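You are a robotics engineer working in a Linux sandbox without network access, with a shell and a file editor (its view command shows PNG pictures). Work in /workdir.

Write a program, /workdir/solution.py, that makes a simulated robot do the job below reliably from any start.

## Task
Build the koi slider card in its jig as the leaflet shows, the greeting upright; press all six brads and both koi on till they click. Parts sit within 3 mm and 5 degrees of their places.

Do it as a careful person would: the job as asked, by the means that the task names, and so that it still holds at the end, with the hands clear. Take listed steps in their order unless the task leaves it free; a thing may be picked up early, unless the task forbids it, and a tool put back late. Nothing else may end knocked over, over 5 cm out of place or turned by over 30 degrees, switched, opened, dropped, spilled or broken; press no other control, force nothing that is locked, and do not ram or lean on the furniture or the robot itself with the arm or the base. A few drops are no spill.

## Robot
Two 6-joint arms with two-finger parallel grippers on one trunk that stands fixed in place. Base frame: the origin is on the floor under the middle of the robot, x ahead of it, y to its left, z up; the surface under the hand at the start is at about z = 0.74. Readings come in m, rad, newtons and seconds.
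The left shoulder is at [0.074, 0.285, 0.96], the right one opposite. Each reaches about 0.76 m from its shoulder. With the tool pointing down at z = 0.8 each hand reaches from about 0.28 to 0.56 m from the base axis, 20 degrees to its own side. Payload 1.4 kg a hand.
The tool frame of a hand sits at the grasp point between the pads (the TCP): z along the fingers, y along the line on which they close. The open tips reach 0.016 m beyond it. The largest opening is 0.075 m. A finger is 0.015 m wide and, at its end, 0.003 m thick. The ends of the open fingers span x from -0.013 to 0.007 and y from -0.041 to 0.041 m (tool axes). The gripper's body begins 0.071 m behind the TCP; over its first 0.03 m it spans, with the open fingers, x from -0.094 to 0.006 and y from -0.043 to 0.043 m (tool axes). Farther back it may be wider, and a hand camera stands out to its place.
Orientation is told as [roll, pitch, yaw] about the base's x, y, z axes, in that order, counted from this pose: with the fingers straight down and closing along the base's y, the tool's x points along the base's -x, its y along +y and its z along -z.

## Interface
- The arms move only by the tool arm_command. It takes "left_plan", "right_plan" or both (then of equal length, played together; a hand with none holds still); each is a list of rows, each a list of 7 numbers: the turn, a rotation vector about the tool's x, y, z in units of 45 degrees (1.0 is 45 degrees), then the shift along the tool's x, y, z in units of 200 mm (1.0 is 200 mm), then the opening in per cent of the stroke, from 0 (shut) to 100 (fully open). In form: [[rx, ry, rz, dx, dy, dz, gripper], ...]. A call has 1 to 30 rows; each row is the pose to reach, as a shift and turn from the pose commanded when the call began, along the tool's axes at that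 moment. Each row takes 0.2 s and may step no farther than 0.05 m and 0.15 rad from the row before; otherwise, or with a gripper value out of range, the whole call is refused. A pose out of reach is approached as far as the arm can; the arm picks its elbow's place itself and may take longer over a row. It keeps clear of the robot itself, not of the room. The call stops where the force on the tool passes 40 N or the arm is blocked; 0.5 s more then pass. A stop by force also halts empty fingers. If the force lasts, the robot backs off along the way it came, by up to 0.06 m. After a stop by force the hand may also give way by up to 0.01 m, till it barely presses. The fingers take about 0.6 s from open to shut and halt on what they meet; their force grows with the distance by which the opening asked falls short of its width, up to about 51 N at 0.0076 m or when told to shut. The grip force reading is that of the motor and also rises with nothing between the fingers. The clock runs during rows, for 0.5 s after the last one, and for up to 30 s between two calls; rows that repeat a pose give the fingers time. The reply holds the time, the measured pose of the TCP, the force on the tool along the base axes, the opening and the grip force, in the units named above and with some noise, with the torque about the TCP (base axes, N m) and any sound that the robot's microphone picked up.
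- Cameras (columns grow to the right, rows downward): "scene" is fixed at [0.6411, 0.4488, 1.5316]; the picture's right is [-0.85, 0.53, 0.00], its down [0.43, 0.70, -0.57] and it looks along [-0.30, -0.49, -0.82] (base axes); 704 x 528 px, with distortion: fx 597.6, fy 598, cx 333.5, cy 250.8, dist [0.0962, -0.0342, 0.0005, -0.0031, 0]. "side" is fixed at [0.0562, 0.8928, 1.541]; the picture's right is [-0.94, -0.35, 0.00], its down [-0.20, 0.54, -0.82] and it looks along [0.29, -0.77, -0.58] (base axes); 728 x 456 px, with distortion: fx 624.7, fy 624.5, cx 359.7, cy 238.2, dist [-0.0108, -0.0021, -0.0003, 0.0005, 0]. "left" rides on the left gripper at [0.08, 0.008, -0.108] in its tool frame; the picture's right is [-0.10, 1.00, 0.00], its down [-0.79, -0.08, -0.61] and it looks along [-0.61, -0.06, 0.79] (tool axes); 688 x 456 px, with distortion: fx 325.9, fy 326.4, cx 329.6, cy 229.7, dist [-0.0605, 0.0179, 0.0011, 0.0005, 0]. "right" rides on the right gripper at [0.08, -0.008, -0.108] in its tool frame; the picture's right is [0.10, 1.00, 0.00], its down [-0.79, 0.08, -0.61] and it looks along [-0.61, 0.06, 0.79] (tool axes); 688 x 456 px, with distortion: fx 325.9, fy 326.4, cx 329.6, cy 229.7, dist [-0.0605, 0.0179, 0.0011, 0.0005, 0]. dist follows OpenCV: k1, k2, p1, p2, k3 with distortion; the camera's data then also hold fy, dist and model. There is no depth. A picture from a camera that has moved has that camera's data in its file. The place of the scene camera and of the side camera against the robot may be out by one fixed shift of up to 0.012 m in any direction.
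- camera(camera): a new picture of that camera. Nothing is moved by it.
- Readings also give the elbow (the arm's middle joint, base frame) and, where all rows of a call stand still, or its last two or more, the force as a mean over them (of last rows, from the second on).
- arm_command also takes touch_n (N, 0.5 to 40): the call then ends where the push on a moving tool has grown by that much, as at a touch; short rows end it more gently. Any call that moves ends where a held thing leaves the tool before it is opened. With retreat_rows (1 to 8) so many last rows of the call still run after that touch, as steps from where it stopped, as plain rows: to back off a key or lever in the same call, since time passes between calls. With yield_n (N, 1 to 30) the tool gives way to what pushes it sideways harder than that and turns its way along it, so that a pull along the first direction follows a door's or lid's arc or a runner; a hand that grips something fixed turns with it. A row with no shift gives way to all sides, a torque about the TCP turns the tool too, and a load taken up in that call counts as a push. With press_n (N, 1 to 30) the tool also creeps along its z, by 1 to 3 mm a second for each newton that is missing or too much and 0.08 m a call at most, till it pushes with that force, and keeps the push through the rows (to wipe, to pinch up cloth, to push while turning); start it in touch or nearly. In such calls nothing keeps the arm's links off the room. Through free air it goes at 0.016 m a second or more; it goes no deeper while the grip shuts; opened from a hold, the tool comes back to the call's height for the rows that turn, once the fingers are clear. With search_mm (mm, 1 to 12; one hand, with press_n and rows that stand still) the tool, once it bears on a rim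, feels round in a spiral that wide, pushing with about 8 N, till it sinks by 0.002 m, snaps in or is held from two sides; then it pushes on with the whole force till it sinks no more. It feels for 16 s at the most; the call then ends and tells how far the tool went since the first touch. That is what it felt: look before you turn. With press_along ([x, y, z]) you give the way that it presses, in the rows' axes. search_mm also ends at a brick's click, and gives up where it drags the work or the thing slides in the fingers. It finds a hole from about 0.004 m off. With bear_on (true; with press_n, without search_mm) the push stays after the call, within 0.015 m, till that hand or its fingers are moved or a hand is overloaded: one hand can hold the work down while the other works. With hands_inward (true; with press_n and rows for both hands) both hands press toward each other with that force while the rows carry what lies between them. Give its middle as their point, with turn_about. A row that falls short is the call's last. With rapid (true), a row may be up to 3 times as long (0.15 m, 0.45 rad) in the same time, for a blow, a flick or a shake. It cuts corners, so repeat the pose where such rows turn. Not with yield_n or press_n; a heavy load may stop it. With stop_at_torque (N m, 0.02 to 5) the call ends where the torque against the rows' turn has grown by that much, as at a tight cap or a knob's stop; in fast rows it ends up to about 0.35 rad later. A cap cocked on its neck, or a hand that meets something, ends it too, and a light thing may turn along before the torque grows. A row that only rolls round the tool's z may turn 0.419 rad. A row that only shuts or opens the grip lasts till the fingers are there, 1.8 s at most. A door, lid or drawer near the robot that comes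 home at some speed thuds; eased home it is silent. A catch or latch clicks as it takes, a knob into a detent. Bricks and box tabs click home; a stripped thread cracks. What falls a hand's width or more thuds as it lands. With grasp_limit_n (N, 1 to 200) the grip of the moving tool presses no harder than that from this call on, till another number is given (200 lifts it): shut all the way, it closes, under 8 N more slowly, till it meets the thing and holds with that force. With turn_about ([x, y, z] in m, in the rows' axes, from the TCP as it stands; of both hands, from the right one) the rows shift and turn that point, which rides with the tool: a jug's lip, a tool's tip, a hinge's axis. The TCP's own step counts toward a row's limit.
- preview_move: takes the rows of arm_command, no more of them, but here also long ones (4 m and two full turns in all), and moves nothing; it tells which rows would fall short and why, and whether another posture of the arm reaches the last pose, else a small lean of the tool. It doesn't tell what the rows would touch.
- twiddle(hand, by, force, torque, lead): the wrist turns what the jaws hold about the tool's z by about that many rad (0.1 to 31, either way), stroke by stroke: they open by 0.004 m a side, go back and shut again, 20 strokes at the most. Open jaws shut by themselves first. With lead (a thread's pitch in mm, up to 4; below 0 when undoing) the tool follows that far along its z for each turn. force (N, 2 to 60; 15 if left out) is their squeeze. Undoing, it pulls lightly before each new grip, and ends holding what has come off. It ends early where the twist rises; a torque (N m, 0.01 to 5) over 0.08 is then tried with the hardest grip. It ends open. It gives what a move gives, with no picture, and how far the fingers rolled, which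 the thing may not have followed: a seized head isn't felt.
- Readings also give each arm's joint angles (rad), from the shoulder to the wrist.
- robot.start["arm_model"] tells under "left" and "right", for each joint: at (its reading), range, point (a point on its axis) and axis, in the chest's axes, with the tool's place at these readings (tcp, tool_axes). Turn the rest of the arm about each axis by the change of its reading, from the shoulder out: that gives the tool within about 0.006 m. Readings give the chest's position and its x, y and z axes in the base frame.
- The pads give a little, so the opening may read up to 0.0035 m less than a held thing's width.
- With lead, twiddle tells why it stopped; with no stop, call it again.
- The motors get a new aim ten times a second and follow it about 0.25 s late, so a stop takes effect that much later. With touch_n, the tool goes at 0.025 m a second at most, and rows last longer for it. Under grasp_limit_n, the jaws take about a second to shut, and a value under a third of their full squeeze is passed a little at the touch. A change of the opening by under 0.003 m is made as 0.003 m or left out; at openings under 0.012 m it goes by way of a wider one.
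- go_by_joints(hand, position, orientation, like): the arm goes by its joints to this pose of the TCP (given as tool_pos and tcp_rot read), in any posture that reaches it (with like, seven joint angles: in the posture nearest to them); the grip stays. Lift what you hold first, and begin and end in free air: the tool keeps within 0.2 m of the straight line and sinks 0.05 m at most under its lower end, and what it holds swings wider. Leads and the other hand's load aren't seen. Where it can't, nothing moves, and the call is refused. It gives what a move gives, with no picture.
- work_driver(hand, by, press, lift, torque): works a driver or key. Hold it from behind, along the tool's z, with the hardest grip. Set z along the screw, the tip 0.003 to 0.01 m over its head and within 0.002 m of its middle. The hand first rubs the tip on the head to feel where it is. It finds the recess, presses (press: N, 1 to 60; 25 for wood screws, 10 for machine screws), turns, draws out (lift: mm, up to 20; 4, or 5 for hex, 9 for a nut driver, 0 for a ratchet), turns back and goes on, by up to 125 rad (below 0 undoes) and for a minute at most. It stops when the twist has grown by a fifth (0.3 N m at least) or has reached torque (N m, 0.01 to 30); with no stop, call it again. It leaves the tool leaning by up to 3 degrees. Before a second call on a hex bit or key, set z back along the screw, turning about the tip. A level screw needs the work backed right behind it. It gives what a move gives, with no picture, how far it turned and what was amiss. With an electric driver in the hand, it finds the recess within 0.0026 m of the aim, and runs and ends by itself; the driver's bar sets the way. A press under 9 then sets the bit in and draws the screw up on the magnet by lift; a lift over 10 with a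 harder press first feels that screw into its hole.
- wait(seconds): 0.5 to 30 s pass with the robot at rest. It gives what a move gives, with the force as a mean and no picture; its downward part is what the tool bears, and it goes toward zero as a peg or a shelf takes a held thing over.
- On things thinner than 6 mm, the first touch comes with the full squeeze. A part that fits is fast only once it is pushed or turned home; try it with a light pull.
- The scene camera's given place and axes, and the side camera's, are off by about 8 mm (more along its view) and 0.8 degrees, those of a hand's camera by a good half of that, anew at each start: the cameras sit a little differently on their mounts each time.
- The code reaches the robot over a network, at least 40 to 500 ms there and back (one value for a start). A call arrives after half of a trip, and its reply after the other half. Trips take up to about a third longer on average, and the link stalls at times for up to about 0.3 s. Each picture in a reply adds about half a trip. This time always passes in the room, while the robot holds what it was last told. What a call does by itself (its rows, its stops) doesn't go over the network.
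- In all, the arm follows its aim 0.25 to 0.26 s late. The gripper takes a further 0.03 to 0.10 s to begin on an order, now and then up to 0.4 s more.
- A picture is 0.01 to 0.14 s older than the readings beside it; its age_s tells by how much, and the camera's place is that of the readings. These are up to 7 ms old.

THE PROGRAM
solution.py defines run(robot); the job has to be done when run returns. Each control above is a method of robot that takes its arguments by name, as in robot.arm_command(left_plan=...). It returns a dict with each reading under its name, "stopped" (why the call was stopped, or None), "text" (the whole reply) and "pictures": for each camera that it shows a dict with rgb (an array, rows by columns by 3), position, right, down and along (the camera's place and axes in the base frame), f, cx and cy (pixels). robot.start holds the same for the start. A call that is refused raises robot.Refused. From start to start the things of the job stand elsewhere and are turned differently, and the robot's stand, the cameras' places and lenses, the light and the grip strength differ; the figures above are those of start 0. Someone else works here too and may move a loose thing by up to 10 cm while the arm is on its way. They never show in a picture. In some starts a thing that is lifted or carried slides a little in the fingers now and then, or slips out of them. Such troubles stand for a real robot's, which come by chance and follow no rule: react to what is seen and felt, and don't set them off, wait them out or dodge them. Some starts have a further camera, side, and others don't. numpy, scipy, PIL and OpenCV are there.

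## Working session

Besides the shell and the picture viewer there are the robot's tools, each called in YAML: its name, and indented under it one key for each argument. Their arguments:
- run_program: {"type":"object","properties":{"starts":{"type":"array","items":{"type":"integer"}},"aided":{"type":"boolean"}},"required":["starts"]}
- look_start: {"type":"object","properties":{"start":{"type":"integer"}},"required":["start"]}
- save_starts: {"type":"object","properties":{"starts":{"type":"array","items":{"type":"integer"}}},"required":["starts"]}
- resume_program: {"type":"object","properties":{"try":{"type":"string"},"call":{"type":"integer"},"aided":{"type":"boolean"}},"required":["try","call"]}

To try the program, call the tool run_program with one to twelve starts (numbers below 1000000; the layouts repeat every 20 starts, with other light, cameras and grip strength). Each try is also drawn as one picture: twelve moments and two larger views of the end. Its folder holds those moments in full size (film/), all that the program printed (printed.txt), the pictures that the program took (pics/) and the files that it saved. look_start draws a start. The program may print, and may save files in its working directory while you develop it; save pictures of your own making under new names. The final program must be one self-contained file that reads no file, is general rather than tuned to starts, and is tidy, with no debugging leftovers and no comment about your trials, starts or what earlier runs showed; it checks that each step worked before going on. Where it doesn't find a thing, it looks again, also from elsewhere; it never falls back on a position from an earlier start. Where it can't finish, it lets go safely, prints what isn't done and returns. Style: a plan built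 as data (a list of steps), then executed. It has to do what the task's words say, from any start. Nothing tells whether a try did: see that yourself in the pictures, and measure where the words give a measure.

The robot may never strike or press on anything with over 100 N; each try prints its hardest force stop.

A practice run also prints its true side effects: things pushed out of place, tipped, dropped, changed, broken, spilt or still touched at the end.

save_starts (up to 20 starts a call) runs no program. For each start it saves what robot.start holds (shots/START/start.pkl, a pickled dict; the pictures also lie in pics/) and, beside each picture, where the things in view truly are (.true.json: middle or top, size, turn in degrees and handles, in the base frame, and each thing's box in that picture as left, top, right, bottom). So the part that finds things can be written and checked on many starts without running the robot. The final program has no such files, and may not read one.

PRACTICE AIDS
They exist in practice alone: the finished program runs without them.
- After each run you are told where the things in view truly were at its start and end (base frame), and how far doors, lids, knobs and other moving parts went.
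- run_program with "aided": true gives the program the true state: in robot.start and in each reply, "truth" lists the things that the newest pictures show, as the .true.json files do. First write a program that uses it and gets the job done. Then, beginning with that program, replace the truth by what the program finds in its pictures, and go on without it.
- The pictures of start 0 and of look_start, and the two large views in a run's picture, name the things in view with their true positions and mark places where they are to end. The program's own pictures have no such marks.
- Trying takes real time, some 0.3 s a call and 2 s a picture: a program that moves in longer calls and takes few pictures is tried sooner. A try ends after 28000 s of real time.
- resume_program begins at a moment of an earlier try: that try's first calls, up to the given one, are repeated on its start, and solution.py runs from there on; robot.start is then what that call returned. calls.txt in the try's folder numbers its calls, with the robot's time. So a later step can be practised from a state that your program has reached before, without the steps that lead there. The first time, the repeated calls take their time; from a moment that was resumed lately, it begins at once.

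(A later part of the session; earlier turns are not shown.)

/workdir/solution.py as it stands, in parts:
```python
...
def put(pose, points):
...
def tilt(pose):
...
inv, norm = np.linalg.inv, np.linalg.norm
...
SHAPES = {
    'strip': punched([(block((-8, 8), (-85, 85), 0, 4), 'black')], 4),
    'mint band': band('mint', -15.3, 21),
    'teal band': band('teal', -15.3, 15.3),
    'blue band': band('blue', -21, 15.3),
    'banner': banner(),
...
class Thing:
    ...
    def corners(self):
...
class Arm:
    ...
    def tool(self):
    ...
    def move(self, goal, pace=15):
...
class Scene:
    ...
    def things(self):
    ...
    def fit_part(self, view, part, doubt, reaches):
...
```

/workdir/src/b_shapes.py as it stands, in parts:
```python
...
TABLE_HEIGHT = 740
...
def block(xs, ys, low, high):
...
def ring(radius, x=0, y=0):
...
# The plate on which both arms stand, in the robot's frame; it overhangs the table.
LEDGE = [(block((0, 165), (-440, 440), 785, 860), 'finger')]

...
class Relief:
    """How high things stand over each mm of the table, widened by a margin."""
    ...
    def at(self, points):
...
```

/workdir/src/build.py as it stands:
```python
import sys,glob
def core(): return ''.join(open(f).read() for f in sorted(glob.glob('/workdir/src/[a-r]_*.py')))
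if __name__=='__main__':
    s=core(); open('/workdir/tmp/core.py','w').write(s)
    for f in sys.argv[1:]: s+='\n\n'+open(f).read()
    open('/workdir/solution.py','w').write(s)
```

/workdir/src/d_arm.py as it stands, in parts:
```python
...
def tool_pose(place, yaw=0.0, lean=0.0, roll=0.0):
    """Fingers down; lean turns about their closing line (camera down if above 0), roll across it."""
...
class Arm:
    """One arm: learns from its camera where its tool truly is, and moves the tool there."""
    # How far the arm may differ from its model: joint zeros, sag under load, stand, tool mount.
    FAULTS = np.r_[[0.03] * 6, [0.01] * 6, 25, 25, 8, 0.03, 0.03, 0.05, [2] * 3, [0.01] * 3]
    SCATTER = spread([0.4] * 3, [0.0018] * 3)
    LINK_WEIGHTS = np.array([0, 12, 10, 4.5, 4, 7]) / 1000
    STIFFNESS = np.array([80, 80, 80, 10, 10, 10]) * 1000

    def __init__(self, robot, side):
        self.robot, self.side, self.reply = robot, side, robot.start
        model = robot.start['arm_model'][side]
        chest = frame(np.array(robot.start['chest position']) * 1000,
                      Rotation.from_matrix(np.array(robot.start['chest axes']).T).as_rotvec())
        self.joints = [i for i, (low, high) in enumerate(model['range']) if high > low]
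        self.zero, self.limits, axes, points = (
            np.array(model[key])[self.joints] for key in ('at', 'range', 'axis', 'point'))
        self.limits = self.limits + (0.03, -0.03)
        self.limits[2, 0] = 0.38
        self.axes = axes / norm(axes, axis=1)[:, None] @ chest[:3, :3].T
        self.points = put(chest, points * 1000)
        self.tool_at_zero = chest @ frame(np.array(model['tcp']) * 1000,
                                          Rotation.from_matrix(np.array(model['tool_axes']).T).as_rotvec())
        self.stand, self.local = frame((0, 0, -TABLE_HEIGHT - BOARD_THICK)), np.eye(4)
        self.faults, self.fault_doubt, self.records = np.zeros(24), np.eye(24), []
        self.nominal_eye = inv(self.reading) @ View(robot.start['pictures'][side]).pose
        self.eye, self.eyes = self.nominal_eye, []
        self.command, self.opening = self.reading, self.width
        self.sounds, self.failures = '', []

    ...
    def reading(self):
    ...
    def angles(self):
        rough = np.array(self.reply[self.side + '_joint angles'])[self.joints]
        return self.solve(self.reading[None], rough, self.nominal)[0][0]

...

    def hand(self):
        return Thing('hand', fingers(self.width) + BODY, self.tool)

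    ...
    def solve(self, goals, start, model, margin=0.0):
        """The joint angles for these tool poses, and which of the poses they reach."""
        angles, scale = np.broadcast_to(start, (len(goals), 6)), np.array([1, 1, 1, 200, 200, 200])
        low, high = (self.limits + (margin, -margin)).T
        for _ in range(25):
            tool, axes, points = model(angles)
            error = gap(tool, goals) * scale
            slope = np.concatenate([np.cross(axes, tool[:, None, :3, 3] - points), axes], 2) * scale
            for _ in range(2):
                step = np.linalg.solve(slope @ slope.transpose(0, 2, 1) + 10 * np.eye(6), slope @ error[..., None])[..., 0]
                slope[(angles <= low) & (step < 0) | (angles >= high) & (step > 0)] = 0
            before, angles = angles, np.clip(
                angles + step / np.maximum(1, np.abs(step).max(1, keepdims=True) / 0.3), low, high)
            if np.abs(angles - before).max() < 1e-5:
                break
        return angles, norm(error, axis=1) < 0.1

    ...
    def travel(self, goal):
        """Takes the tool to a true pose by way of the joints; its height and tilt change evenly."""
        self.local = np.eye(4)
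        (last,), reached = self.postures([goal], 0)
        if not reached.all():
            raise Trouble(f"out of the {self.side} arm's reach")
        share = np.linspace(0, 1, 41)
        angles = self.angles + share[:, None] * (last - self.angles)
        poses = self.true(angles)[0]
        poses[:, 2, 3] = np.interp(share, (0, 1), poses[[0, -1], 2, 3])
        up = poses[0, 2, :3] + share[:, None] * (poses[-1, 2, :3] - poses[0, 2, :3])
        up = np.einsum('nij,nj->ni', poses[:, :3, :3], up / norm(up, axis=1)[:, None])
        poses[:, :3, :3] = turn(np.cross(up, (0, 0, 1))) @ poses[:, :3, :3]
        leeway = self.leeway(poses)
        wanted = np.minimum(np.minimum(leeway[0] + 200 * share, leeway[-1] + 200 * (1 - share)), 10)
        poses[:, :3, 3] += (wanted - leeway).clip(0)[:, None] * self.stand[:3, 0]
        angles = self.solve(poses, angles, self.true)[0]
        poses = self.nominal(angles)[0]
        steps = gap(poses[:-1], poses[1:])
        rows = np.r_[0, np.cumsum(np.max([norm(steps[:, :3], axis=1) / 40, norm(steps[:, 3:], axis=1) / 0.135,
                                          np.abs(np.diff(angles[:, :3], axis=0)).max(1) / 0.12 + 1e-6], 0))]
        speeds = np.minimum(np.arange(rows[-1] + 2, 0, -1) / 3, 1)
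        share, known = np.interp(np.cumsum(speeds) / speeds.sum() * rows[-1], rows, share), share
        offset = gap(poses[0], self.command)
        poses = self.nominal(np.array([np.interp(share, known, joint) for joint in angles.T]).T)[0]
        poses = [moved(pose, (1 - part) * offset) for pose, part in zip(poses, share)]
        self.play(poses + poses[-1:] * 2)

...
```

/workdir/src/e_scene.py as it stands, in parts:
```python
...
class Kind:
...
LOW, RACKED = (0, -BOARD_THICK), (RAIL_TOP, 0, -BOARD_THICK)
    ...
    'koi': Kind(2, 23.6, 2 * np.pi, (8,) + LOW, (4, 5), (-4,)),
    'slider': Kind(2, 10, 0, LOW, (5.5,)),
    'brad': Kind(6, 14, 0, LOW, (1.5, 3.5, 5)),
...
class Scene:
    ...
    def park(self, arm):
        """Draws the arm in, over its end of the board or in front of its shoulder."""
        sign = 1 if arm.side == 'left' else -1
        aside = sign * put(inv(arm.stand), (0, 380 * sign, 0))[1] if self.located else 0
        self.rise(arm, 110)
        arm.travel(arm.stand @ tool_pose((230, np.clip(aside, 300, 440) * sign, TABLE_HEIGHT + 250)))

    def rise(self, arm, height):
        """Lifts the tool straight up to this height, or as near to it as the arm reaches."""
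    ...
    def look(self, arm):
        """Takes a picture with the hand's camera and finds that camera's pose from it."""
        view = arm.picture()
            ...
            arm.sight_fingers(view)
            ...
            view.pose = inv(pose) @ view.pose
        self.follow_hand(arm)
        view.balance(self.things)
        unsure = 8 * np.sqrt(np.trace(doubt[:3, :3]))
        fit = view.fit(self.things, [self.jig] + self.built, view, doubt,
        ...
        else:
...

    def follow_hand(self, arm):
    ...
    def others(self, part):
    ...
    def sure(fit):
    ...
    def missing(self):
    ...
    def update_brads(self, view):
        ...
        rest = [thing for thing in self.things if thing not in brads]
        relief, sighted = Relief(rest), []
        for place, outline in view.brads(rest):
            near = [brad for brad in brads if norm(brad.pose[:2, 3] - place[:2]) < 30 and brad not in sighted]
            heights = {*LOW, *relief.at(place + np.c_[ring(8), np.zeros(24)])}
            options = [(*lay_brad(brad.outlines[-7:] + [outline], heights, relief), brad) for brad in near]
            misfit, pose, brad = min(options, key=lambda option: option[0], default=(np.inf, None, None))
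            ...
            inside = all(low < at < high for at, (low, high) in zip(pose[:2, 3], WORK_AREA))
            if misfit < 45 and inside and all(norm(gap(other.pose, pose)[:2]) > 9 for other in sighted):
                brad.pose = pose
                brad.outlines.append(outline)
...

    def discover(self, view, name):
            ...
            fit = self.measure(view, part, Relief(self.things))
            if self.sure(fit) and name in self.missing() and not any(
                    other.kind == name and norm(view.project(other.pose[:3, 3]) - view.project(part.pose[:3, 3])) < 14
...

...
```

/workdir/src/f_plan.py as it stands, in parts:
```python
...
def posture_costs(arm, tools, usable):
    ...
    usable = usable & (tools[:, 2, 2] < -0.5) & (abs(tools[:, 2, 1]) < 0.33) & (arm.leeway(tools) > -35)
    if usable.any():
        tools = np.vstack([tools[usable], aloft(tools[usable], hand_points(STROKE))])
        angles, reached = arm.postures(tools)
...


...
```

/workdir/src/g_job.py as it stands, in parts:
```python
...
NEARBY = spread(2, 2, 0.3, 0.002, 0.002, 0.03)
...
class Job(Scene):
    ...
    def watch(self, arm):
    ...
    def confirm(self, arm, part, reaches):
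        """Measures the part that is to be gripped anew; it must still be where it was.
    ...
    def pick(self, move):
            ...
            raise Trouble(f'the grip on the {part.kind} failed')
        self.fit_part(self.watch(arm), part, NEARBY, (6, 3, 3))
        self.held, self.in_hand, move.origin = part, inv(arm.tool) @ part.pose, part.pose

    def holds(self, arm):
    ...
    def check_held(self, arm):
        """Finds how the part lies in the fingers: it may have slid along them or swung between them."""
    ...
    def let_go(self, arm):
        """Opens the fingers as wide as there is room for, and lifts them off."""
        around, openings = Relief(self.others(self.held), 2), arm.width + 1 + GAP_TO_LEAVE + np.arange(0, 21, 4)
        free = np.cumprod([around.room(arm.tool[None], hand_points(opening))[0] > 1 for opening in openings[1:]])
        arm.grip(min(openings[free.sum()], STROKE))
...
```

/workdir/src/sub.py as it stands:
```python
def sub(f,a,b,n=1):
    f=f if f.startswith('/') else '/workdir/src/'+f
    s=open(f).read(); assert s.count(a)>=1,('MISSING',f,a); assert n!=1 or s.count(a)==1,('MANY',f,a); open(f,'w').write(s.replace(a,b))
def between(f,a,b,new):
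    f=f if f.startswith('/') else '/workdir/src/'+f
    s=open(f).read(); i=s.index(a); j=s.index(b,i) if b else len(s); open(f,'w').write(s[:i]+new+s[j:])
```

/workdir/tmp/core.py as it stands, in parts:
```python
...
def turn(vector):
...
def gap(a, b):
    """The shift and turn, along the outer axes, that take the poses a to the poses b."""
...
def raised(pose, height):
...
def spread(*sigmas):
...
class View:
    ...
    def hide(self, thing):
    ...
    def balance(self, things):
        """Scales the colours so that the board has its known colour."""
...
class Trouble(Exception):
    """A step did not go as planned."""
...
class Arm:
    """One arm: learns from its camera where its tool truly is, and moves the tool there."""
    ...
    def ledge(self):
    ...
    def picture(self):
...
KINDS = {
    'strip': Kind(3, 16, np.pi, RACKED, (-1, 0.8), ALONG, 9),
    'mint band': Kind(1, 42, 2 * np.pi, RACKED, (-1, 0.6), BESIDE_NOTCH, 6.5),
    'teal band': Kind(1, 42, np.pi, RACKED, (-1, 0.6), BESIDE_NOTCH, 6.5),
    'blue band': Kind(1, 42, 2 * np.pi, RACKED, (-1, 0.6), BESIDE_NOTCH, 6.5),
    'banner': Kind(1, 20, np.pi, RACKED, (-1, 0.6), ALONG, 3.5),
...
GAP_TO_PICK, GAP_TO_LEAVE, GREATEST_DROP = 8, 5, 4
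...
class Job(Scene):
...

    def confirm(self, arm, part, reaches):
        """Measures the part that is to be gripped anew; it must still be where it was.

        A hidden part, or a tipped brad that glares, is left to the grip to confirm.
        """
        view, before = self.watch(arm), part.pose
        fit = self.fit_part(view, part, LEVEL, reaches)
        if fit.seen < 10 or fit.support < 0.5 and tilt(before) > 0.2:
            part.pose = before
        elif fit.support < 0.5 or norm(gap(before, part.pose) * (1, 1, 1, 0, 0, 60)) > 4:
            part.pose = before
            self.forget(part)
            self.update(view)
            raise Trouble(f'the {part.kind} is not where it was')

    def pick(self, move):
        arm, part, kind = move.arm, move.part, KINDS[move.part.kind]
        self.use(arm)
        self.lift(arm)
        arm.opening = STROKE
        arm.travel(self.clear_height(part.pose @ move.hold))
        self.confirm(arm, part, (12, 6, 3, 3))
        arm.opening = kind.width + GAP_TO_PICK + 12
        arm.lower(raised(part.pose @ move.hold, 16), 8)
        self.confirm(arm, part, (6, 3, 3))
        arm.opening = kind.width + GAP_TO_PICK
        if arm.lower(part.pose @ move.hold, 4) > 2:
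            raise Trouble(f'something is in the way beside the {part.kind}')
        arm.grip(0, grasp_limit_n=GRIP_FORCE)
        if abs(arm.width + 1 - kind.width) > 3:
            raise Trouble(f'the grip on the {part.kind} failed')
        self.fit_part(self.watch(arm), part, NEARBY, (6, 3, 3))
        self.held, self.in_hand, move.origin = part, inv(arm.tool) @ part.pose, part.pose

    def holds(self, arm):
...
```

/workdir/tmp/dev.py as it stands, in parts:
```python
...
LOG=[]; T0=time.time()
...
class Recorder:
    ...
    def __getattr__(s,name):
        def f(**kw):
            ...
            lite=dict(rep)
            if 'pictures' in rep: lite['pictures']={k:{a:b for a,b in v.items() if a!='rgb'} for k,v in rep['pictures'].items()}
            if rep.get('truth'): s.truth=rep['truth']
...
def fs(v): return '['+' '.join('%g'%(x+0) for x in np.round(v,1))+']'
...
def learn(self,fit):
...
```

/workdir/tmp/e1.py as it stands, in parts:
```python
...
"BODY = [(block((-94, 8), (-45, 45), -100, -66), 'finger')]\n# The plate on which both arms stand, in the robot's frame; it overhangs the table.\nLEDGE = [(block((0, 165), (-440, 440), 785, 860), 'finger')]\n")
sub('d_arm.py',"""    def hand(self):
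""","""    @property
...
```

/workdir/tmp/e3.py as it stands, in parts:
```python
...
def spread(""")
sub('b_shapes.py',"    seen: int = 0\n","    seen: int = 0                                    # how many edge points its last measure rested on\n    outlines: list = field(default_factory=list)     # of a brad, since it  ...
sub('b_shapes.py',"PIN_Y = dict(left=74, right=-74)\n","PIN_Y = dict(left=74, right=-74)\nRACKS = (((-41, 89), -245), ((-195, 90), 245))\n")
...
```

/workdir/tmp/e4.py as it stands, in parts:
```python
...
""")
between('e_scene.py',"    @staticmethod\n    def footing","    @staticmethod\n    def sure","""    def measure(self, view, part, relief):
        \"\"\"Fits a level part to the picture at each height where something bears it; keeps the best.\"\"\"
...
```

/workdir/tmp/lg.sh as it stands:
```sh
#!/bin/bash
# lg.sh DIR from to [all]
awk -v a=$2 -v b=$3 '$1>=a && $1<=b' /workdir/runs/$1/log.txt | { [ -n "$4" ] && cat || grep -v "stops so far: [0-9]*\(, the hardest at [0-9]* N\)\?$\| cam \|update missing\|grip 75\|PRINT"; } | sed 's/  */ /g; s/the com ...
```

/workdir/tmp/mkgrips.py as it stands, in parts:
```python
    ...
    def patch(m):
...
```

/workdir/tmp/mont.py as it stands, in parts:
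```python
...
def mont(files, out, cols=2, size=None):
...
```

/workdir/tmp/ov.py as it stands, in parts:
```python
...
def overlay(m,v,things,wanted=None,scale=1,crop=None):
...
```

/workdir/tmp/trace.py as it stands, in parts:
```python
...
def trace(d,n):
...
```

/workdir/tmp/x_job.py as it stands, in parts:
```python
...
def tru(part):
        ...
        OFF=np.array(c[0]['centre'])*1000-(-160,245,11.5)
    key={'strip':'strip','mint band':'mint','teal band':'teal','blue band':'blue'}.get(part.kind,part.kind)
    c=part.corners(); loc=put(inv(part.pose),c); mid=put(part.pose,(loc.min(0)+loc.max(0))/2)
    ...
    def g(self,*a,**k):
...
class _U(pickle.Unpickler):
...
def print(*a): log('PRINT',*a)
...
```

```bash
cd /workdir/tmp; cat > gtest.py <<'E'
"""gtest.py [kinds] : runs the present estimators over the recorded grips"""
import glob,pickle,cv2,sys,types,io,os,numpy as np
def load(patch=None):
    m=types.ModuleType('sol'); sys.modules['sol']=m; exec(compile(open('/workdir/solution.py').read(),'solution.py','exec'),m.__dict__)
    if patch: patch(m)
    return m
class Fake:
    class Refused(Exception): pass
    def camera(s,camera): return {'pictures':{camera:dict(s.e['pic'],rgb=cv2.imread(s.e['file'])[...,::-1].copy())},'text':'','truth':s.e['truth']}
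def err(m,part,truth):
    key={'mint band':'mint','teal band':'teal','blue band':'blue'}.get(part.kind,part.kind)
    loc=m.put(m.inv(part.pose),part.corners()); mid=m.put(part.pose,(loc.min(0)+loc.max(0))/2)
    ts=[t for t in truth or [] if key in t['name']]
    if not ts: return None
    d=min((np.array(t['centre'])*1000-m.OFF-mid for t in ts),key=np.linalg.norm)
    return d if np.linalg.norm(d)<15 else None
def one(m,g):
    F=Fake(); F.start={'truth':None}; m.REC=m.Recorder(F); m.LOG.clear()
    S,move,m.OFF=m._U(io.BytesIO(g['state'])).load(); m.S=S
    for t in S.things[1:]: t.solids=m.SHAPES[t.kind]
    arm,part=move.arm,move.part; out=[]; k=0
    for e in g['events']:
        F.e=e; arm.reply=e['reply']; m.REC.n=e['n']-1
        try:
            if e['type']=='confirm': S.confirm(arm,part,(12,6,3,3) if not k else (6,3,3)); k+=1
            elif e['type']=='grip': S.take(move)
            else: S.check_held(arm)
        except m.Trouble as t: out.append((e['type'],e['n'],None,str(t))); break
        ray=part.pose[:3,3]-(arm.tool@arm.eye)[:3,3]
        out.append((e['type'],e['n'],err(m,part,e['truth']),np.degrees(np.arccos(-ray[2]/np.linalg.norm(ray))),np.degrees(m.tilt(part.pose))))
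    return part.kind,out
def grips(which='*'):
    for f in sorted(glob.glob(f'/workdir/tmp/grips/{which}.pkl')):
        yield from pickle.load(open(f,'rb'))
M=None
def job(g):
    return g['dir'],*one(M,g)
def evaluate(patch=None,which='*',verbose=1.8):
    global M
    import multiprocessing as mp
    M=load(patch)
    with mp.Pool(2) as p: R=p.map(job,list(grips(which)),4)
    K={}
    for d,kind,out in R:
        h=[o for o in out if o[0]=='held']
        if out and out[-1][2] is None and isinstance(out[-1][3],str): print('  ',d[2:],kind,out[-1][1],out[-1][3]) if verbose else 0
        if len(h)>1 and h[1][2] is not None:
            K.setdefault(kind.split()[-1],[]).append(np.r_[h[1][2],h[1][3],h[1][4]])
            if verbose and (np.linalg.norm(h[1][2][:2])>verbose or abs(h[1][2][2])>2.5): print('  ',d[2:],kind,'ray %.0f'%h[1][3],' '.join('%s%d%s'%(o[0][0],o[1],M.fs(o[2])) for o in out[:5] if o[2] is not None))
    for k,v in K.items():
        v=np.array(v); l=np.linalg.norm(v[:,:2],axis=1); print('%-7s n %3d lateral rms %.2f max %.1f >1.5: %d  z mean %.2f sd %.2f max %.1f tilt max %.1f'%(k,len(v),np.sqrt((l**2).mean()),l.max(),(l>1.5).sum(),v[:,2].mean(),v[:,2].std(),abs(v[:,2]).max(),v[:,4].max()))
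    return R
if __name__=='__main__': evaluate()
E
cd ../src; PYTHONPATH=. python3 - <<'E'
from sub import *
sub('g_job.py',"""        self.fit_part(self.watch(arm), part, NEARBY, (6, 3, 3))
        self.held, self.in_hand, move.origin = part, inv(arm.tool) @ part.pose, part.pose
""","""        self.take(move)

    def take(self, move):
        arm, part = move.arm, move.part
        self.fit_part(self.watch(arm), part, NEARBY, (6, 3, 3))
        self.held, self.in_hand, move.origin = part, inv(arm.tool) @ part.pose, part.pose
""")
E
python3 build.py ../tmp/dev.py ../tmp/x_job.py; sleep 420; cat ../tmp/g1.txt ../tmp/g2.txt
```

```text
029_start0 22
029_start1 10
029_start4 33
029_start7 4
029_start11 23
029_start5 31
029_start2 1
```

```bash
cd /workdir/src; PYTHONPATH=. python3 - <<'E'
from sub import *
# the elbow never straightens
sub('d_arm.py',"        self.limits[2, 0] = 0.38\n","        self.limits[2, 0] = self.STRAIGHTEST\n")
sub('d_arm.py',"    STIFFNESS = np.array([80, 80, 80, 10, 10, 10]) * 1000\n","    STIFFNESS = np.array([80, 80, 80, 10, 10, 10]) * 1000\n    STRAIGHTEST = 0.46           # an elbow that is stretched further may flip over\n")
sub('d_arm.py',"return self.solve(self.reading[None], rough, self.nominal)[0][0]","return self.solve(self.reading[None], rough, self.nominal, margin=-1)[0][0]")
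sub('d_arm.py',"        low, high = (self.limits + (margin, -margin)).T\n","        low, high = self.limits[:, 0] + margin, self.limits[:, 1] - margin\n")
sub('d_arm.py',"""        angles = self.solve(poses, angles, self.true)[0]
""","""        bend = np.minimum(np.minimum(angles[0, 2] + 2 * share, last[2] + 2 * (1 - share)), 0.8)
        angles = self.solve(poses, angles, self.true, np.outer(bend - self.STRAIGHTEST, np.eye(6)[2]))[0]
""")
# the other arm's parking place
sub('e_scene.py',"""        sign = 1 if arm.side == 'left' else -1
        aside = sign * put(inv(arm.stand), (0, 380 * sign, 0))[1] if self.located else 0
        self.rise(arm, 110)
        arm.travel(arm.stand @ tool_pose((230, np.clip(aside, 300, 440) * sign, TABLE_HEIGHT + 250)))
""","""        self.rise(arm, 110)
        arm.travel(arm.parking(self.located))
""")
sub('e_scene.py','''        """Draws the arm in, over its end of the board or in front of its shoulder."""
''','')
sub('e_scene.py',"""        sign = 1 if arm.side == 'left' else -1
        pose = tool_pose((x, y * sign, z), yaw * sign, lean)""","""        pose = tool_pose((x, y * arm.sign, z), yaw * arm.sign, lean)""")
sub('d_arm.py',"        self.robot, self.side, self.reply = robot, side, robot.start\n","        self.robot, self.side, self.sign, self.reply = robot, side, 1 if side == 'left' else -1, robot.start\n")
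sub('d_arm.py',"""    def hand(self):
""",'''    def parking(self, sign):
        """Where the left (1) or the right (-1) hand waits: over its end of the board, if that is beside the shoulder."""
        aside = sign * put(inv(self.stand), (0, 380 * sign, 0))[1]
        return self.stand @ tool_pose((230, np.clip(aside, 300, 440) * sign, TABLE_HEIGHT + 250))

    def hand(self):
''')
sub('e_scene.py',"arm.travel(arm.parking(self.located))","arm.travel(arm.parking(arm.sign))")
sub('f_plan.py',"""    if usable.any():
        tools = np.vstack([tools[usable], aloft""","""    usable &= norm((tools[:, :3, 3] - 130 * tools[:, :3, 2] - arm.parking(-arm.sign)[:3, 3])[:, :2], axis=1) > 230
    if usable.any():
        tools = np.vstack([tools[usable], aloft""")
# false parts
sub('e_scene.py',"""            if self.sure(fit) and name in self.missing() and not any(""","""            before_robot = put(inv(self.arms[0].base), part.corners())[:, 0].min() > LEDGE_FRONT
            if self.sure(fit) and before_robot and name in self.missing() and not any(""")
sub('b_shapes.py',"LEDGE = [(block((0, 165),","LEDGE_FRONT = 165\nLEDGE = [(block((0, LEDGE_FRONT),")
sub('e_scene.py',"            heights = {*LOW, *relief.at(place + np.c_[ring(8), np.zeros(24)])}\n","            heights = {*LOW, *relief.at(place + np.c_[ring(8), np.zeros(24)]).clip(None, 13)}\n")
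sub('e_scene.py',"for other in sighted):\n                brad.pose = pose","for other in sighted + pinned):\n                brad.pose = pose")
sub('e_scene.py',"        relief, sighted = Relief(rest), []\n","        relief, sighted, pinned = Relief(rest), [], [part for part in self.built if part.kind == 'brad']\n")
sub('e_scene.py',"'slider': Kind(2, 10, 0, LOW, (5.5,)),","'slider': Kind(2, 10, 0, LOW, (7,)),")
E
grep -n "located" *.py; cd ../tmp; cat g1.txt g2.txt
```

```text
e_scene.py:71:        self.held, self.in_hand, self.working, self.located = None, None, None, False
e_scene.py:106:            self.located = score > 0.6
e_scene.py:108:                if self.located:
e_scene.py:111:            if self.located:
029_start0 22
029_start1 10
029_start4 33
029_start7 4
029_start11 23
029_start5 31
029_start2 1
```

```bash
cd /workdir/src; PYTHONPATH=. python3 - <<'E'
from sub import *
sub('e_scene.py',"self.held, self.in_hand, self.working, self.located = None, None, None, False\n        self.lost = None","self.held, self.in_hand, self.working, self.lost = None, None, None, None")
sub('e_scene.py',"self.located = score > 0.6","located = score > 0.6")
sub('e_scene.py',"if self.located:","if located:",2)
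sub('g_job.py',"""        around, openings = Relief(self.others(self.held), 2), arm.width + 1 + GAP_TO_LEAVE + np.arange(0, 21, 4)
""","""        around = Relief(self.others(self.held), 2)
        openings = arm.width + 1 + GAP_TO_LEAVE + np.arange(0, 0.6 * arm.width + 1, 4)
""")
E
python3 build.py ../tmp/dev.py ../tmp/x_job.py; sleep 240; cat ../tmp/g1.txt ../tmp/g2.txt; pgrep -f mkgrips
```

```text
029_start0 22
029_start1 10
029_start4 33
029_start7 4
029_start9 12
028_start0 4
029_start11 23
029_start5 31
029_start2 1
028_start11 9
6747
```

```bash
cd /workdir/tmp; export OMP_NUM_THREADS=1 OPENBLAS_NUM_THREADS=1; while pgrep -f mkgrips >/dev/null; do sleep 5; done; time python3 gtest.py | cut -c1-190
```

```text
Still running in the background as job /tmp/bash_jobs.1000/a4f6caa9be8f (pid 6923).
```

```bash
ps aux | grep -E "mkgrips|gtest" | head; cat /workdir/tmp/g2.txt
```

```text
agent     7285  0.0  0.0   4320  2660 ?        S    20:10   0:00 grep -E mkgrips|gtest
029_start11 23
029_start5 31
029_start2 1
028_start11 9
```

```bash
kill 6747; sleep 150; cat /tmp/bash_jobs.1000/a4f6caa9be8f/stdout /tmp/bash_jobs.1000/a4f6caa9be8f/stderr
```

```text
   8_start0 strip ray 42 c123[-0.4 1.3 0.3] c127[-0.3 0.1 0.2] g133[-0.6 -0.9 0.3] h137[-0.6 0.4 -0.2] h142[-0.9 1.5 -2.6]
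   9_start0 brad 761 the brad is not where it was
   9_start0 brad 780 the brad is not where it was
   9_start0 brad 799 the brad is not where it was
   9_start0 brad 810 the brad is not where it was
   9_start0 brad 829 the brad is not where it was
   9_start11 strip ray 20 c86[-0.4 0.2 0.5] c90[-0.4 -0.2 0.5] g97[-0.7 -1.5 3.5] h101[-0.1 -0.6 3.3] h107[-0.9 -0.5 3.8]
   9_start11 lily pad ray 72 c375[-0.3 1.1 0] c380[-0.5 1.2 0.1] g386[-0.5 1.1 1] h390[-1 1.3 0.8] h397[-1.1 1.6 1]
   9_start11 brad ray 64 c482[2.3 -0.4 -0.2] c487[3.7 -0.9 -0.2] g497[3.8 -0.7 0.8] h501[-3 2.9 2.4] h506[-2.6 2.5 2.2]
   9_start11 brad ray 8 c572[0.3 -0.2 -0.2] c577[0.2 0.2 -0.2] g583[-0.2 0.2 0.8] h587[-0.9 0.4 0.7] h592[-0.7 0.1 2.9]
   9_start11 brad ray 7 c640[1.1 -0.7 -0.2] c644[0.5 -0.6 -0.2] g656[0.8 -0.7 1.8] h661[-0.7 0.8 4.1] h664[-0.7 1 4.4]
   9_start4 lily pad ray 65 c355[0.2 0.3 0] c359[0 0.4 0.1] g365[-1.9 2.6 1.9] h369[-2.7 2.1 2.2] h374[-3 2.2 2.4]
   9_start4 brad ray 65 c575[0.1 0.6 -0.2] c580[0.2 0.2 -0.2] g587[-0.2 0.6 0.9] h591[-2 -0.8 1.6] h596[-1.8 -1.3 1.7]
   9_start4 brad 701 the brad is not where it was
   9_start4 brad ray 34 c717[-0.3 -0.6 -0.2] c723[-0.1 -0.3 -0.2] g730[0.2 -0.4 0.8] h734[-0.1 0.1 1.8] h738[-2 -1.3 3.6]
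   9_start4 koi ray 72 c920[0.5 -0.5 0] c924[0.1 -1.8 -0.1] g930[0.4 -5.2 1.5] h934[0.1 -6.3 2.4] h939[0.2 -6 2.4]
   9_start4 koi 978 the koi is not where it was
   9_start4 koi ray 60 c1388[0.5 0.5 -0.2] c1393[0.7 0 -0.2] g1401[0.6 0.3 0.7] h1405[1 0.1 1.5] h1407[-0.2 -3.5 -0.3]
   9_start5 blue band ray 44 c300[-0.5 -1.2 -0.2] c304[-0.6 -0.3 -0.2] g310[-0.7 0.7 1.6] h314[0.6 1.5 1.3] h319[1.2 1.7 0.3]
   9_start5 brad 480 the brad is not where it was
   9_start5 koi ray 54 c823[0.8 -0.3 0] c827[0.8 0.1 -0.1] g833[0.8 -1.5 0.9] h837[0.6 3.1 -1.3] h843[0.5 4.3 -1.7]
   9_start5 koi ray 71 c992[0.9 0.6 -0.1] c997[0.6 -0.9 -0.1] g1003[1.1 -1.2 0.8] h1007[1.4 -1.5 1.7] h1013[1.4 -1.7 1.4]
   9_start5 koi ray 62 c1053[0.5 0.2 -0.2] c1058[0.4 0.9 -0.2] g1064[0.1 2.7 0.7] h1068[0.3 1.5 0.4] h1074[1.5 3.3 2.4]
   9_start5 koi ray 51 c1109[1.3 -0.4 -0.3] c1113[1.3 0.8 -0.3] g1119[1 0.1 0.7] h1123[1.3 -0.8 1.5] h1126[0.3 1.8 1.2]
   9_start5 koi 1168 the koi is not where it was
   9_start5 koi ray 70 c1182[1 -2.1 0] c1185[1.1 -0.6 0] g1191[1.6 0 1] h1195[1 -2.9 1.1] h1197[1 -4.7 1.8]
   9_start5 koi ray 52 c1239[1 -0.8 0] c1245[1.2 -0.3 0] g1251[1 -1.8 1.9] h1255[1.3 -1.8 2.1] h1258[0.2 -1.3 2.9]
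   9_start5 koi ray 33 c1300[0.3 -0.4 -0.1] c1304[0.5 -0.3 -0.1] g1310[0.6 -0.4 0.9] h1314[1.6 -0.9 1.2] h1320[1.4 -1.6 1.3]
   9_start7 strip ray 47 c128[-1.6 2.3 0.2] c132[-1.4 2.4 0.2] g138[-0.4 0.6 0.3] h142[5.2 1.9 3] h148[3.2 -0.3 0.5]
   9_start9 slider 228 the slider is not where it was
   9_start9 lily pad ray 23 c412[0 0.3 0.1] c416[-0.1 -0.2 0.1] g423[0.5 0.3 2.1] h427[0.3 0.1 2.2] h432[0.8 0.7 2.7]
strip   n  31 lateral rms 1.12 max 3.3 >1.5: 3  z mean 0.70 sd 1.04 max 3.8 tilt max 1.6
slider  n  16 lateral rms 0.78 max 1.4 >1.5: 0  z mean 0.81 sd 0.66 max 1.9 tilt max 0.4
band    n  21 lateral rms 0.99 max 2.0 >1.5: 2  z mean 0.28 sd 0.36 max 1.1 tilt max 6.3
pad     n  10 lateral rms 1.67 max 3.7 >1.5: 2  z mean 1.29 sd 0.79 max 2.7 tilt max 0.6
banner  n   4 lateral rms 0.59 max 1.0 >1.5: 0  z mean 0.98 sd 0.35 max 1.5 tilt max 0.5
brad    n  15 lateral rms 1.47 max 3.6 >1.5: 3  z mean 1.52 sd 1.33 max 4.4 tilt max 4.4
koi     n  20 lateral rms 2.53 max 6.0 >1.5: 9  z mean 0.73 sd 1.35 max 2.9 tilt max 3.0

real	0m55.291s
user	1m44.357s
sys	0m3.499s
```

```bash
cd /workdir/tmp; export OMP_NUM_THREADS=1 OPENBLAS_NUM_THREADS=1; cat > gv.py <<'E'
from gtest import *
import sys
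P=dict(cs=1.2,cz=0.6,loc=0,pic=1,rise=0.9,tx=0.8,tz=1.0,hx=0.5,hz=0.7,slid=1,cap=0,marks=0)
for a in sys.argv[1:]: k,v=a.split('='); P[k]=float(v)
def patch(m):
    src='''
def confirm(self, arm, part, reaches):
    view, before = self.watch(arm), part.pose
    fit = self.fit_part(view, part, spread(P['cs'],P['cs'],P['cz'],0.002,0.002,0.05), reaches)
    if fit.seen < 10 or fit.support < 0.5 and tilt(before) > 0.2:
        part.pose = before
    elif fit.support < 0.5 or norm(gap(before, part.pose) * (1, 1, 1, 0, 0, 60)) > 4:
        raise Trouble(f'the {part.kind} is not where it was')
def along_hand(arm, doubt):
    closing = arm.tool[:2, 1]
    axes = np.kron(np.eye(2), turn((0, 0, np.arctan2(-closing[0], closing[1]))))
    return axes @ doubt @ axes.T
def take(self, move):
    arm, part = move.arm, move.part
    move.origin = part.pose
    if P['loc']: view = self.watch(arm)
    else:
        view = arm.picture(); view.hide(arm.hand()); view.hide(arm.ledge()); view.balance(self.things)
    part.pose = raised(part.pose, P['rise'])
    if P['pic']: self.fit_part(view, part, along_hand(arm, spread(P['tx'], 2, P['tz'], 0.004, 0.004, 0.03)), (6, 3, 3))
    self.held, self.in_hand = part, inv(arm.tool) @ part.pose
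def check_held(self, arm):
    part = self.held
    view = self.watch(arm)
    start = part.pose
    fit = self.fit_part(view, part, along_hand(arm, spread(P['hx'], 0.5, P['hz'], 0.004, 0.004, 0.01)), (5, 3, 3))
    if fit.support < 0.75 and P['slid']:
        part.pose = start
        slid = self.fit_part(view, part, along_hand(arm, spread(1, 0.5, 4, 0.004, 0.12 if KINDS[part.kind].turns else 0.004, 0.015)), (20, 12, 6, 3, 3))
        fit = slid if slid.support > fit.support + 0.2 and slid.seen > 0.7 * fit.seen else fit
    part.pose = fit.pose
    self.in_hand = inv(arm.tool) @ part.pose
Job.confirm, Job.take, Job.check_held = confirm, take, check_held
'''
    m.P=P; exec(src,m.__dict__)
if __name__=='__main__':
    print(sys.argv[1:]); evaluate(patch,verbose=float(os.environ.get('V',0)))
E
V=1.8 python3 gv.py | grep -v "not where" | cut -c1-170; python3 gv.py loc=1; python3 gv.py pic=0
```

```text
[]
   9_start1 mint band ray 42 c242[-0.2 -1.4 -0.7] c246[-0.3 -0.5 -1.1] g252[-0.7 0.2 -0.7] h256[-1.4 2.4 -2] h261[-2.4 2 -1.5]
   9_start11 teal band ray 78 c303[1.8 -0.5 0.9] c306[1 -0.9 0.3] g314[0.8 -0.3 0.8] h318[-0.6 0 -9.3] h323[-0.5 1.3 -9.1]
   9_start11 koi ray 11 c872[0.4 -0.7 0] c875[0.3 0.9 -0.2] g882[0.3 0.6 -0.2] h886[-0.6 -0.5 0.1] h888[0.1 0.7 -2.5]
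   9_start4 koi ray 60 c1388[0.5 0.7 0] c1393[0.8 0.4 0] g1401[0.9 0.1 0.8] h1405[1.1 -0.3 1.2] h1407[-0.2 -1.8 0.3]
   9_start5 brad ray 22 c490[-0.5 -1.4 -0.3] c495[-0.6 -1.6 -0.3] g501[0.4 -1.1 0] h505[-0.3 -0.2 3.3] h510[-0.1 -0.4 3.5]
   9_start5 koi ray 62 c1053[0.6 -0.3 -0.5] c1058[0.4 0 -0.7] g1064[0 0.8 0] h1068[0.2 -0.3 -0.3] h1074[1.5 1.6 1.7]
   9_start5 koi ray 51 c1109[1.2 -0.2 -0.5] c1113[1.3 0.8 -0.2] g1119[0.4 0.8 -0.3] h1123[1.1 -0.3 1] h1126[0.3 1.9 1.1]
   9_start5 koi ray 70 c1182[0.9 -1.7 -0.2] c1185[1.2 -1 0.2] g1191[1.5 0.1 0.7] h1195[0.5 -2 0.8] h1197[0.8 -2.6 0.8]
   9_start5 koi ray 33 c1300[0.3 -0.6 0] c1304[0.5 -0.3 0.1] g1310[0.5 0.3 0.8] h1314[1.5 -0.9 0.9] h1320[1.3 -1.5 1.2]
   9_start7 strip ray 47 c128[-1.6 2.3 0.1] c132[-1.4 2.5 0.1] g138[-0.6 1 -0.7] h142[5.3 2.3 1.9] h148[3.4 0.1 -0.6]
   9_start9 strip ray 50 c154[-0.5 0.1 -0.1] c162[-0.4 0.8 -0.2] g168[-0.5 2 -0.4] h172[-0.3 0.3 -0.5] h179[-0.1 2 -0.9]
strip   n  31 lateral rms 1.09 max 3.4 >1.5: 3  z mean -0.03 sd 0.75 max 2.1 tilt max 1.4
slider  n  16 lateral rms 0.66 max 1.1 >1.5: 0  z mean -0.17 sd 0.70 max 1.6 tilt max 0.4
band    n  21 lateral rms 1.23 max 3.2 >1.5: 4  z mean -0.67 sd 1.95 max 9.1 tilt max 4.5
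pad     n  10 lateral rms 1.04 max 1.7 >1.5: 2  z mean 0.99 sd 0.52 max 2.1 tilt max 0.5
banner  n   4 lateral rms 0.80 max 1.1 >1.5: 0  z mean 0.76 sd 0.30 max 1.1 tilt max 0.5
brad    n  15 lateral rms 0.86 max 1.8 >1.5: 2  z mean 0.84 sd 1.01 max 3.5 tilt max 6.7
koi     n  20 lateral rms 1.44 max 2.8 >1.5: 9  z mean 0.29 sd 1.02 max 2.5 tilt max 2.3
['loc=1']
strip   n  31 lateral rms 1.04 max 3.2 >1.5: 2  z mean 0.13 sd 0.76 max 2.5 tilt max 1.4
slider  n  16 lateral rms 0.65 max 1.1 >1.5: 0  z mean -0.15 sd 0.67 max 1.4 tilt max 0.4
band    n  21 lateral rms 1.03 max 1.7 >1.5: 2  z mean -0.61 sd 1.97 max 9.2 tilt max 4.5
pad     n  10 lateral rms 1.21 max 2.5 >1.5: 2  z mean 1.02 sd 0.63 max 2.1 tilt max 0.6
banner  n   4 lateral rms 0.80 max 1.1 >1.5: 0  z mean 0.78 sd 0.32 max 1.1 tilt max 0.5
brad    n  15 lateral rms 1.00 max 2.4 >1.5: 2  z mean 1.03 sd 1.00 max 3.5 tilt max 6.7
koi     n  20 lateral rms 1.43 max 2.5 >1.5: 8  z mean 0.26 sd 1.06 max 2.7 tilt max 2.3
['pic=0']
strip   n  31 lateral rms 1.28 max 3.5 >1.5: 4  z mean 0.20 sd 1.62 max 7.1 tilt max 3.8
slider  n  16 lateral rms 0.67 max 1.1 >1.5: 0  z mean -0.22 sd 0.72 max 1.7 tilt max 0.4
band    n  21 lateral rms 1.17 max 3.2 >1.5: 2  z mean -0.77 sd 2.07 max 9.7 tilt max 4.6
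pad     n  10 lateral rms 1.02 max 1.7 >1.5: 2  z mean 0.91 sd 0.46 max 1.6 tilt max 0.5
banner  n   4 lateral rms 1.08 max 1.6 >1.5: 1  z mean 0.74 sd 0.27 max 1.1 tilt max 0.3
brad    n  15 lateral rms 0.95 max 1.7 >1.5: 2  z mean 1.07 sd 1.24 max 4.2 tilt max 6.7
koi     n  20 lateral rms 1.45 max 2.5 >1.5: 8  z mean 0.31 sd 1.07 max 2.7 tilt max 2.3
```

```bash
cd /workdir/tmp; ./lg.sh 029_start7 128 150 a | grep -v "stops so" | cut -c1-140; cat > gview.py <<'E'
"""gview.py DIR calls [crop] : overlays after the estimators of gv.py / the solution"""
from gtest import *
import gtest
from ov import overlay
from mont import mont
d,calls,R=sys.argv[1],eval(sys.argv[2]),int(sys.argv[3]); sys.argv=sys.argv[:1]
patch=None
if os.environ.get('GV'): import gv; patch=gv.patch
m=load(patch); out={}; op=m.Arm.picture; st={}
def pic(self):
    st['v']=op(self); st['a']=self; return st['v']
m.Arm.picture=pic; oe=gtest.err
def err(m,part,truth):
    if m.REC.n in calls:
        im=overlay(m,st['v'],m.S.things,None,max(1,220//R) if R else 1,(m.put(st['a'].tool,(0,0,14)),R) if R else None); cv2.putText(im,str(m.REC.n),(5,20),0,0.7,(0,255,255),2); out[m.REC.n]=im
        print('\n'.join(l[:150] for l in m.LOG if int(l.split()[0])==m.REC.n))
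    return oe(m,part,truth)
gtest.err=err
for g in grips(d):
    if any(e['n'] in calls for e in g['events']): one(m,g)
mont([out[c] for c in calls if c in out],'m1.png',3 if R else 2)
E
GV=1 python3 gview.py 029_start7 '[142,148]' 0
```

```text
128 cam right seen 210 sup 0.78 model err [-2.4 -0.2 -0.3 -0.3 2.8 6.1] local err [-2.4 -0.2 -0.3]
128 fit strip seen 107 sup 0.87 [73.6 -247.3 10.3 0 0 0.1] mv [0.9 -2.1 0.1 0.6 0 1.7] T [-1.6 2.3 0.2] y-90 t0
131 lower left -1.0 calls 3 miss [-0.4 0 1 1.8 2.8 0.6] lag 2.3 Fz -0.2
132 cam right seen 95 sup 0.75 model err [-2.3 0.2 -0.3 0.7 1.7 6.3] local err [-0.5 0.1 -0.1]
132 fit strip seen 107 sup 0.87 [73.4 -247.4 10.3 0 0 0.1] mv [-0.2 -0.2 0 0.3 0 0] T [-1.4 2.4 0.2] y-90 t0
136 lower left 0.3 calls 4 miss [-0.8 0.5 -0.3 -5.6 4 3.5] lag 3.1 Fz 0.8
137 grip 0 width 15.1 force 26.5
138 cam right seen 56 sup 0.93 model err [-2.1 0.3 -0.6 0.1 0.9 5.7] local err [-0.2 -0.1 -0.3]
138 fit strip seen 69 sup 0.91 [73.4 -245.6 10.2 -0.1 0 0.2] mv [0.1 1.8 -0.1 -0.8 0 1.7] T [-0.4 0.6 0.3] y-90 t0
142 cam right seen 472 sup 0.80 model err [2.5 0.4 2 4 -3.5 -3.3] local err [2.5 0.4 2]
142 fit strip seen 54 sup 1.00 [-46.2 -5.1 37 -0.9 0.6 0] mv [0 0 0 -1.3 0.1 -0.8] T [-0.8 1.1 0.5] y-90 t1
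147 lower left -0.4 calls 5 miss [0.3 -0.2 0.4 1.2 2.8 2.2] lag 2.6 Fz 0.3
148 cam right seen 464 sup 0.78 model err [0.3 -1.1 0 0.2 0.7 -1.6] local err [-1.8 -1.4 -1.7]
148 fit strip seen 54 sup 0.98 [-46.1 -1.4 26.8 -0.3 0.1 -0.1] mv [0 0 0 -0.4 0 -0.8] T [-0.9 0.4 -0.3] y-90 t0
142   fit strip seen 54 sup 0.98 [-52.4 -6.4 35.6 -1.2 0.8 0.6] moved [0 0.1 -0.1 -0.9 0 -1.4] TRUE-est [5.3 2.3 1.9] y-90 t1
148   fit strip seen 54 sup 0.96 [-50.4 -1.1 27.1 -0.5 0.1 0.4] moved [0 0 -0.1 -0.4 0 -1] TRUE-est [3.4 0.1 -0.6] y-90 t0
```

View /workdir/tmp/m1.png

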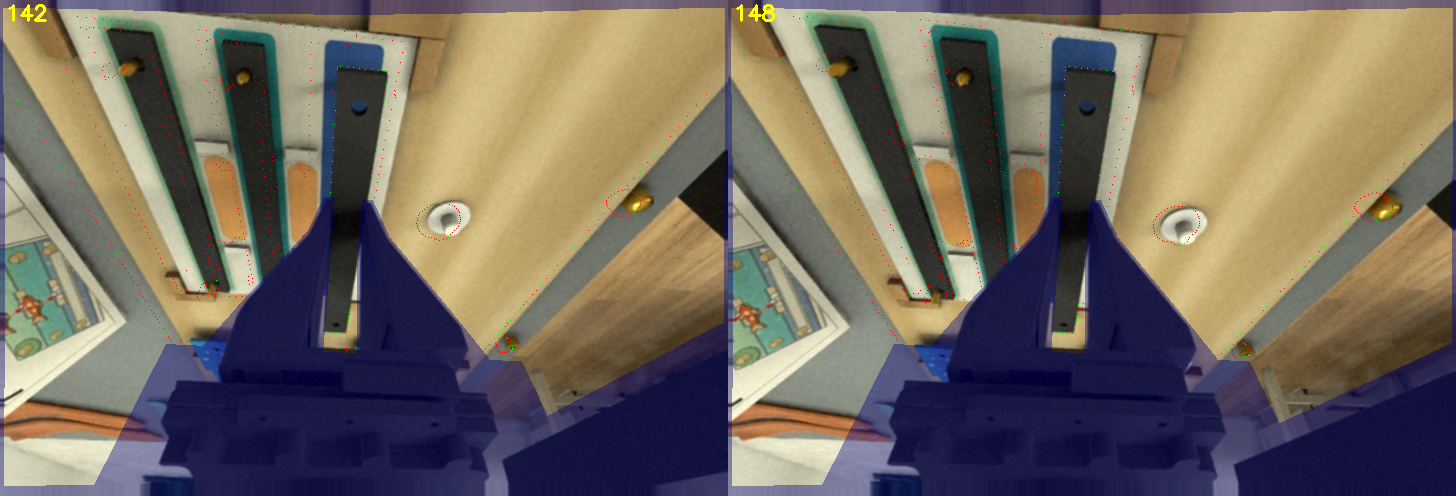

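```bash
cd /workdir/src; PYTHONPATH=. python3 - <<'E'
from sub import *
between('e_scene.py',"        unsure = 8 * np.sqrt","        self.follow_hand(arm)\n        return view","""        unsure, first, fixed = 8 * np.sqrt(np.trace(doubt[:3, :3])), view.pose, [self.jig] + self.built
        fit = view.fit(self.things, fixed, view, doubt, [reach for reach in (25, 15, 9, 5) if reach < unsure] + [4, 3], expected)
        if fit.support < 0.65:
            view.pose = first
            wider = view.fit(self.things, fixed, view, 6 * doubt, (20, 12, 7, 4, 3), expected)
            fit = wider if wider.support > fit.support + 0.15 else fit
        view.pose = fit.pose
        if fit.seen > 30 and fit.support > 0.5:
            arm.learn(fit)
        elif unsure > 20:
            return None
        else:
            view.pose = expected
""")
sub('../tmp/gtest.py',"            else: S.check_held(arm)\n","            else:\n                if out[-1][0]=='grip': arm.local=np.eye(4)\n                S.check_held(arm)\n")
E
cat sub.py; sed -n 112,146p e_scene.py; python3 build.py ../tmp/dev.py ../tmp/x_job.py; cd ../tmp;  export OMP_NUM_THREADS=1 OPENBLAS_NUM_THREADS=1; V=1.8 python3 gv.py | grep -v "not where" | cut -c1-170
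```

```text
def sub(f,a,b,n=1):
    f=f if f.startswith('/') else '/workdir/src/'+f
    s=open(f).read(); assert s.count(a)>=1,('MISSING',f,a); assert n!=1 or s.count(a)==1,('MANY',f,a); open(f,'w').write(s.replace(a,b))
def between(f,a,b,new):
    f=f if f.startswith('/') else '/workdir/src/'+f
    s=open(f).read(); i=s.index(a); j=s.index(b,i) if b else len(s); open(f,'w').write(s[:i]+new+s[j:])
            pictures = {name: self.robot.camera(camera=name)['pictures'][name] for name in pictures}
        raise Trouble('the base card is not in sight')

    def look(self, arm):
        """Takes a picture with the hand's camera and finds that camera's pose from it."""
        view = arm.picture()
        if arm.width > STROKE - 1 and len(arm.eyes) < 9:
            arm.sight_fingers(view)
        view.hide(arm.hand())
        view.hide(arm.ledge())
        expected, doubt = view.pose, arm.camera_doubt()
        if not arm.records:
            score, pose = view.find_card(((-220, 220), (-220, 220)), np.radians(np.arange(-12, 13, 2)))
            if score < 0.45:
                return None
            view.pose = inv(pose) @ view.pose
        self.follow_hand(arm)
        view.balance(self.things)
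        unsure, first, fixed = 8 * np.sqrt(np.trace(doubt[:3, :3])), view.pose, [self.jig] + self.built
        fit = view.fit(self.things, fixed, view, doubt, [reach for reach in (25, 15, 9, 5) if reach < unsure] + [4, 3], expected)
        if fit.support < 0.65:
            view.pose = first
            wider = view.fit(self.things, fixed, view, 6 * doubt, (20, 12, 7, 4, 3), expected)
            fit = wider if wider.support > fit.support + 0.15 else fit
        view.pose = fit.pose
        if fit.seen > 30 and fit.support > 0.5:
            arm.learn(fit)
        elif unsure > 20:
            return None
        else:
            view.pose = expected
        self.follow_hand(arm)
        return view

    def follow_hand(self, arm):
[]
   9_start0 lily pad ray 63 c351[0 -0.2 0] c355[1.8 -0.3 0.4] g362[2 -0.1 1.5] h366[-1 -1 1.7] h371[-1.9 -1.8 1.5]
   9_start11 teal band ray 78 c303[1.2 -0.9 0.1] c306[0.7 -1 -0.2] g314[0.5 -0.5 0.5] h318[-0.7 0 -9.3] h323[-0.5 1.3 -9.1]
   9_start11 blue band ray 59 c339[-0.8 0.2 0.2] c344[-0.6 -0.4 0.4] g351[-0.6 -1.2 0.9] h355[0.5 2.2 0.3] h361[0.2 1.9 1.3]
   9_start11 brad ray 64 c482[1.9 0 0.2] c487[2.9 0 0.5] g497[2.6 -0.4 1.1] h501[-1.7 2 1.6] h506[-1 1.6 1.4]
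   9_start11 koi ray 11 c872[0.4 -0.7 0] c875[0.3 0.9 -0.2] g882[0.3 0.6 -0.2] h886[-0.6 -0.5 0.3] h888[0.1 0.7 -2.6]
   9_start4 koi ray 81 c1562[-0.8 -0.6 -0.5] c1565[-0.4 -0.6 -0.6] g1572[0.4 -0.6 0] h1576[-2.2 2.1 0] h1579[-1.3 2.4 -0.2]
   9_start5 lily pad ray 52 c369[0.5 -0.4 0.1] c373[2.3 -0.6 0.8] g379[2.2 -0.7 2.2] h383[-1.5 -1.3 0.9] h388[-1.5 -1.2 1.4]
   9_start5 brad ray 22 c490[-0.5 -1.4 -0.3] c495[-0.6 -1.6 -0.3] g501[0.4 -1.1 0] h505[-0.3 -0.2 3.1] h510[-0.1 -0.4 3.3]
   9_start5 koi ray 62 c1053[0.6 -0.3 -0.5] c1058[0.4 0 -0.7] g1064[0 0.8 0] h1068[0.4 0.7 0.4] h1074[1.5 1.8 2]
   9_start5 koi ray 51 c1109[1.2 -0.2 -0.5] c1113[1.3 0.8 -0.2] g1119[0.4 0.8 -0.3] h1123[1 -0.2 0.8] h1126[0.2 2 1]
   9_start5 koi ray 70 c1182[0.9 -1.7 -0.2] c1185[1.2 -1 0.2] g1191[1.5 0.1 0.7] h1195[0.5 -2.3 0.9] h1197[0.8 -2.9 1]
   9_start5 koi ray 33 c1300[0.3 -0.6 0] c1304[0.5 -0.3 0.1] g1310[0.5 0.3 0.8] h1314[1.6 -0.9 1] h1320[1.3 -1.5 1.2]
   9_start9 mint band ray 24 c305[-0.4 -0.7 -0.7] c309[-0.6 0.1 -0.9] g316[-0.5 0.2 -0.6] h320[-0.9 0.4 -1] h326[0.4 -0.1 2.6]
strip   n  31 lateral rms 0.85 max 1.5 >1.5: 1  z mean 0.04 sd 0.69 max 2.1 tilt max 0.5
slider  n  16 lateral rms 0.65 max 1.1 >1.5: 0  z mean -0.16 sd 0.70 max 1.6 tilt max 0.4
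band    n  21 lateral rms 0.92 max 1.9 >1.5: 2  z mean -0.40 sd 2.08 max 9.1 tilt max 4.6
pad     n  10 lateral rms 1.35 max 2.6 >1.5: 3  z mean 1.14 sd 0.50 max 2.1 tilt max 0.4
banner  n   4 lateral rms 0.76 max 1.0 >1.5: 0  z mean 0.71 sd 0.32 max 1.1 tilt max 0.5
brad    n  15 lateral rms 0.87 max 1.9 >1.5: 2  z mean 0.84 sd 0.98 max 3.3 tilt max 6.6
koi     n  20 lateral rms 1.56 max 3.0 >1.5: 8  z mean 0.28 sd 1.09 max 2.6 tilt max 2.3
```

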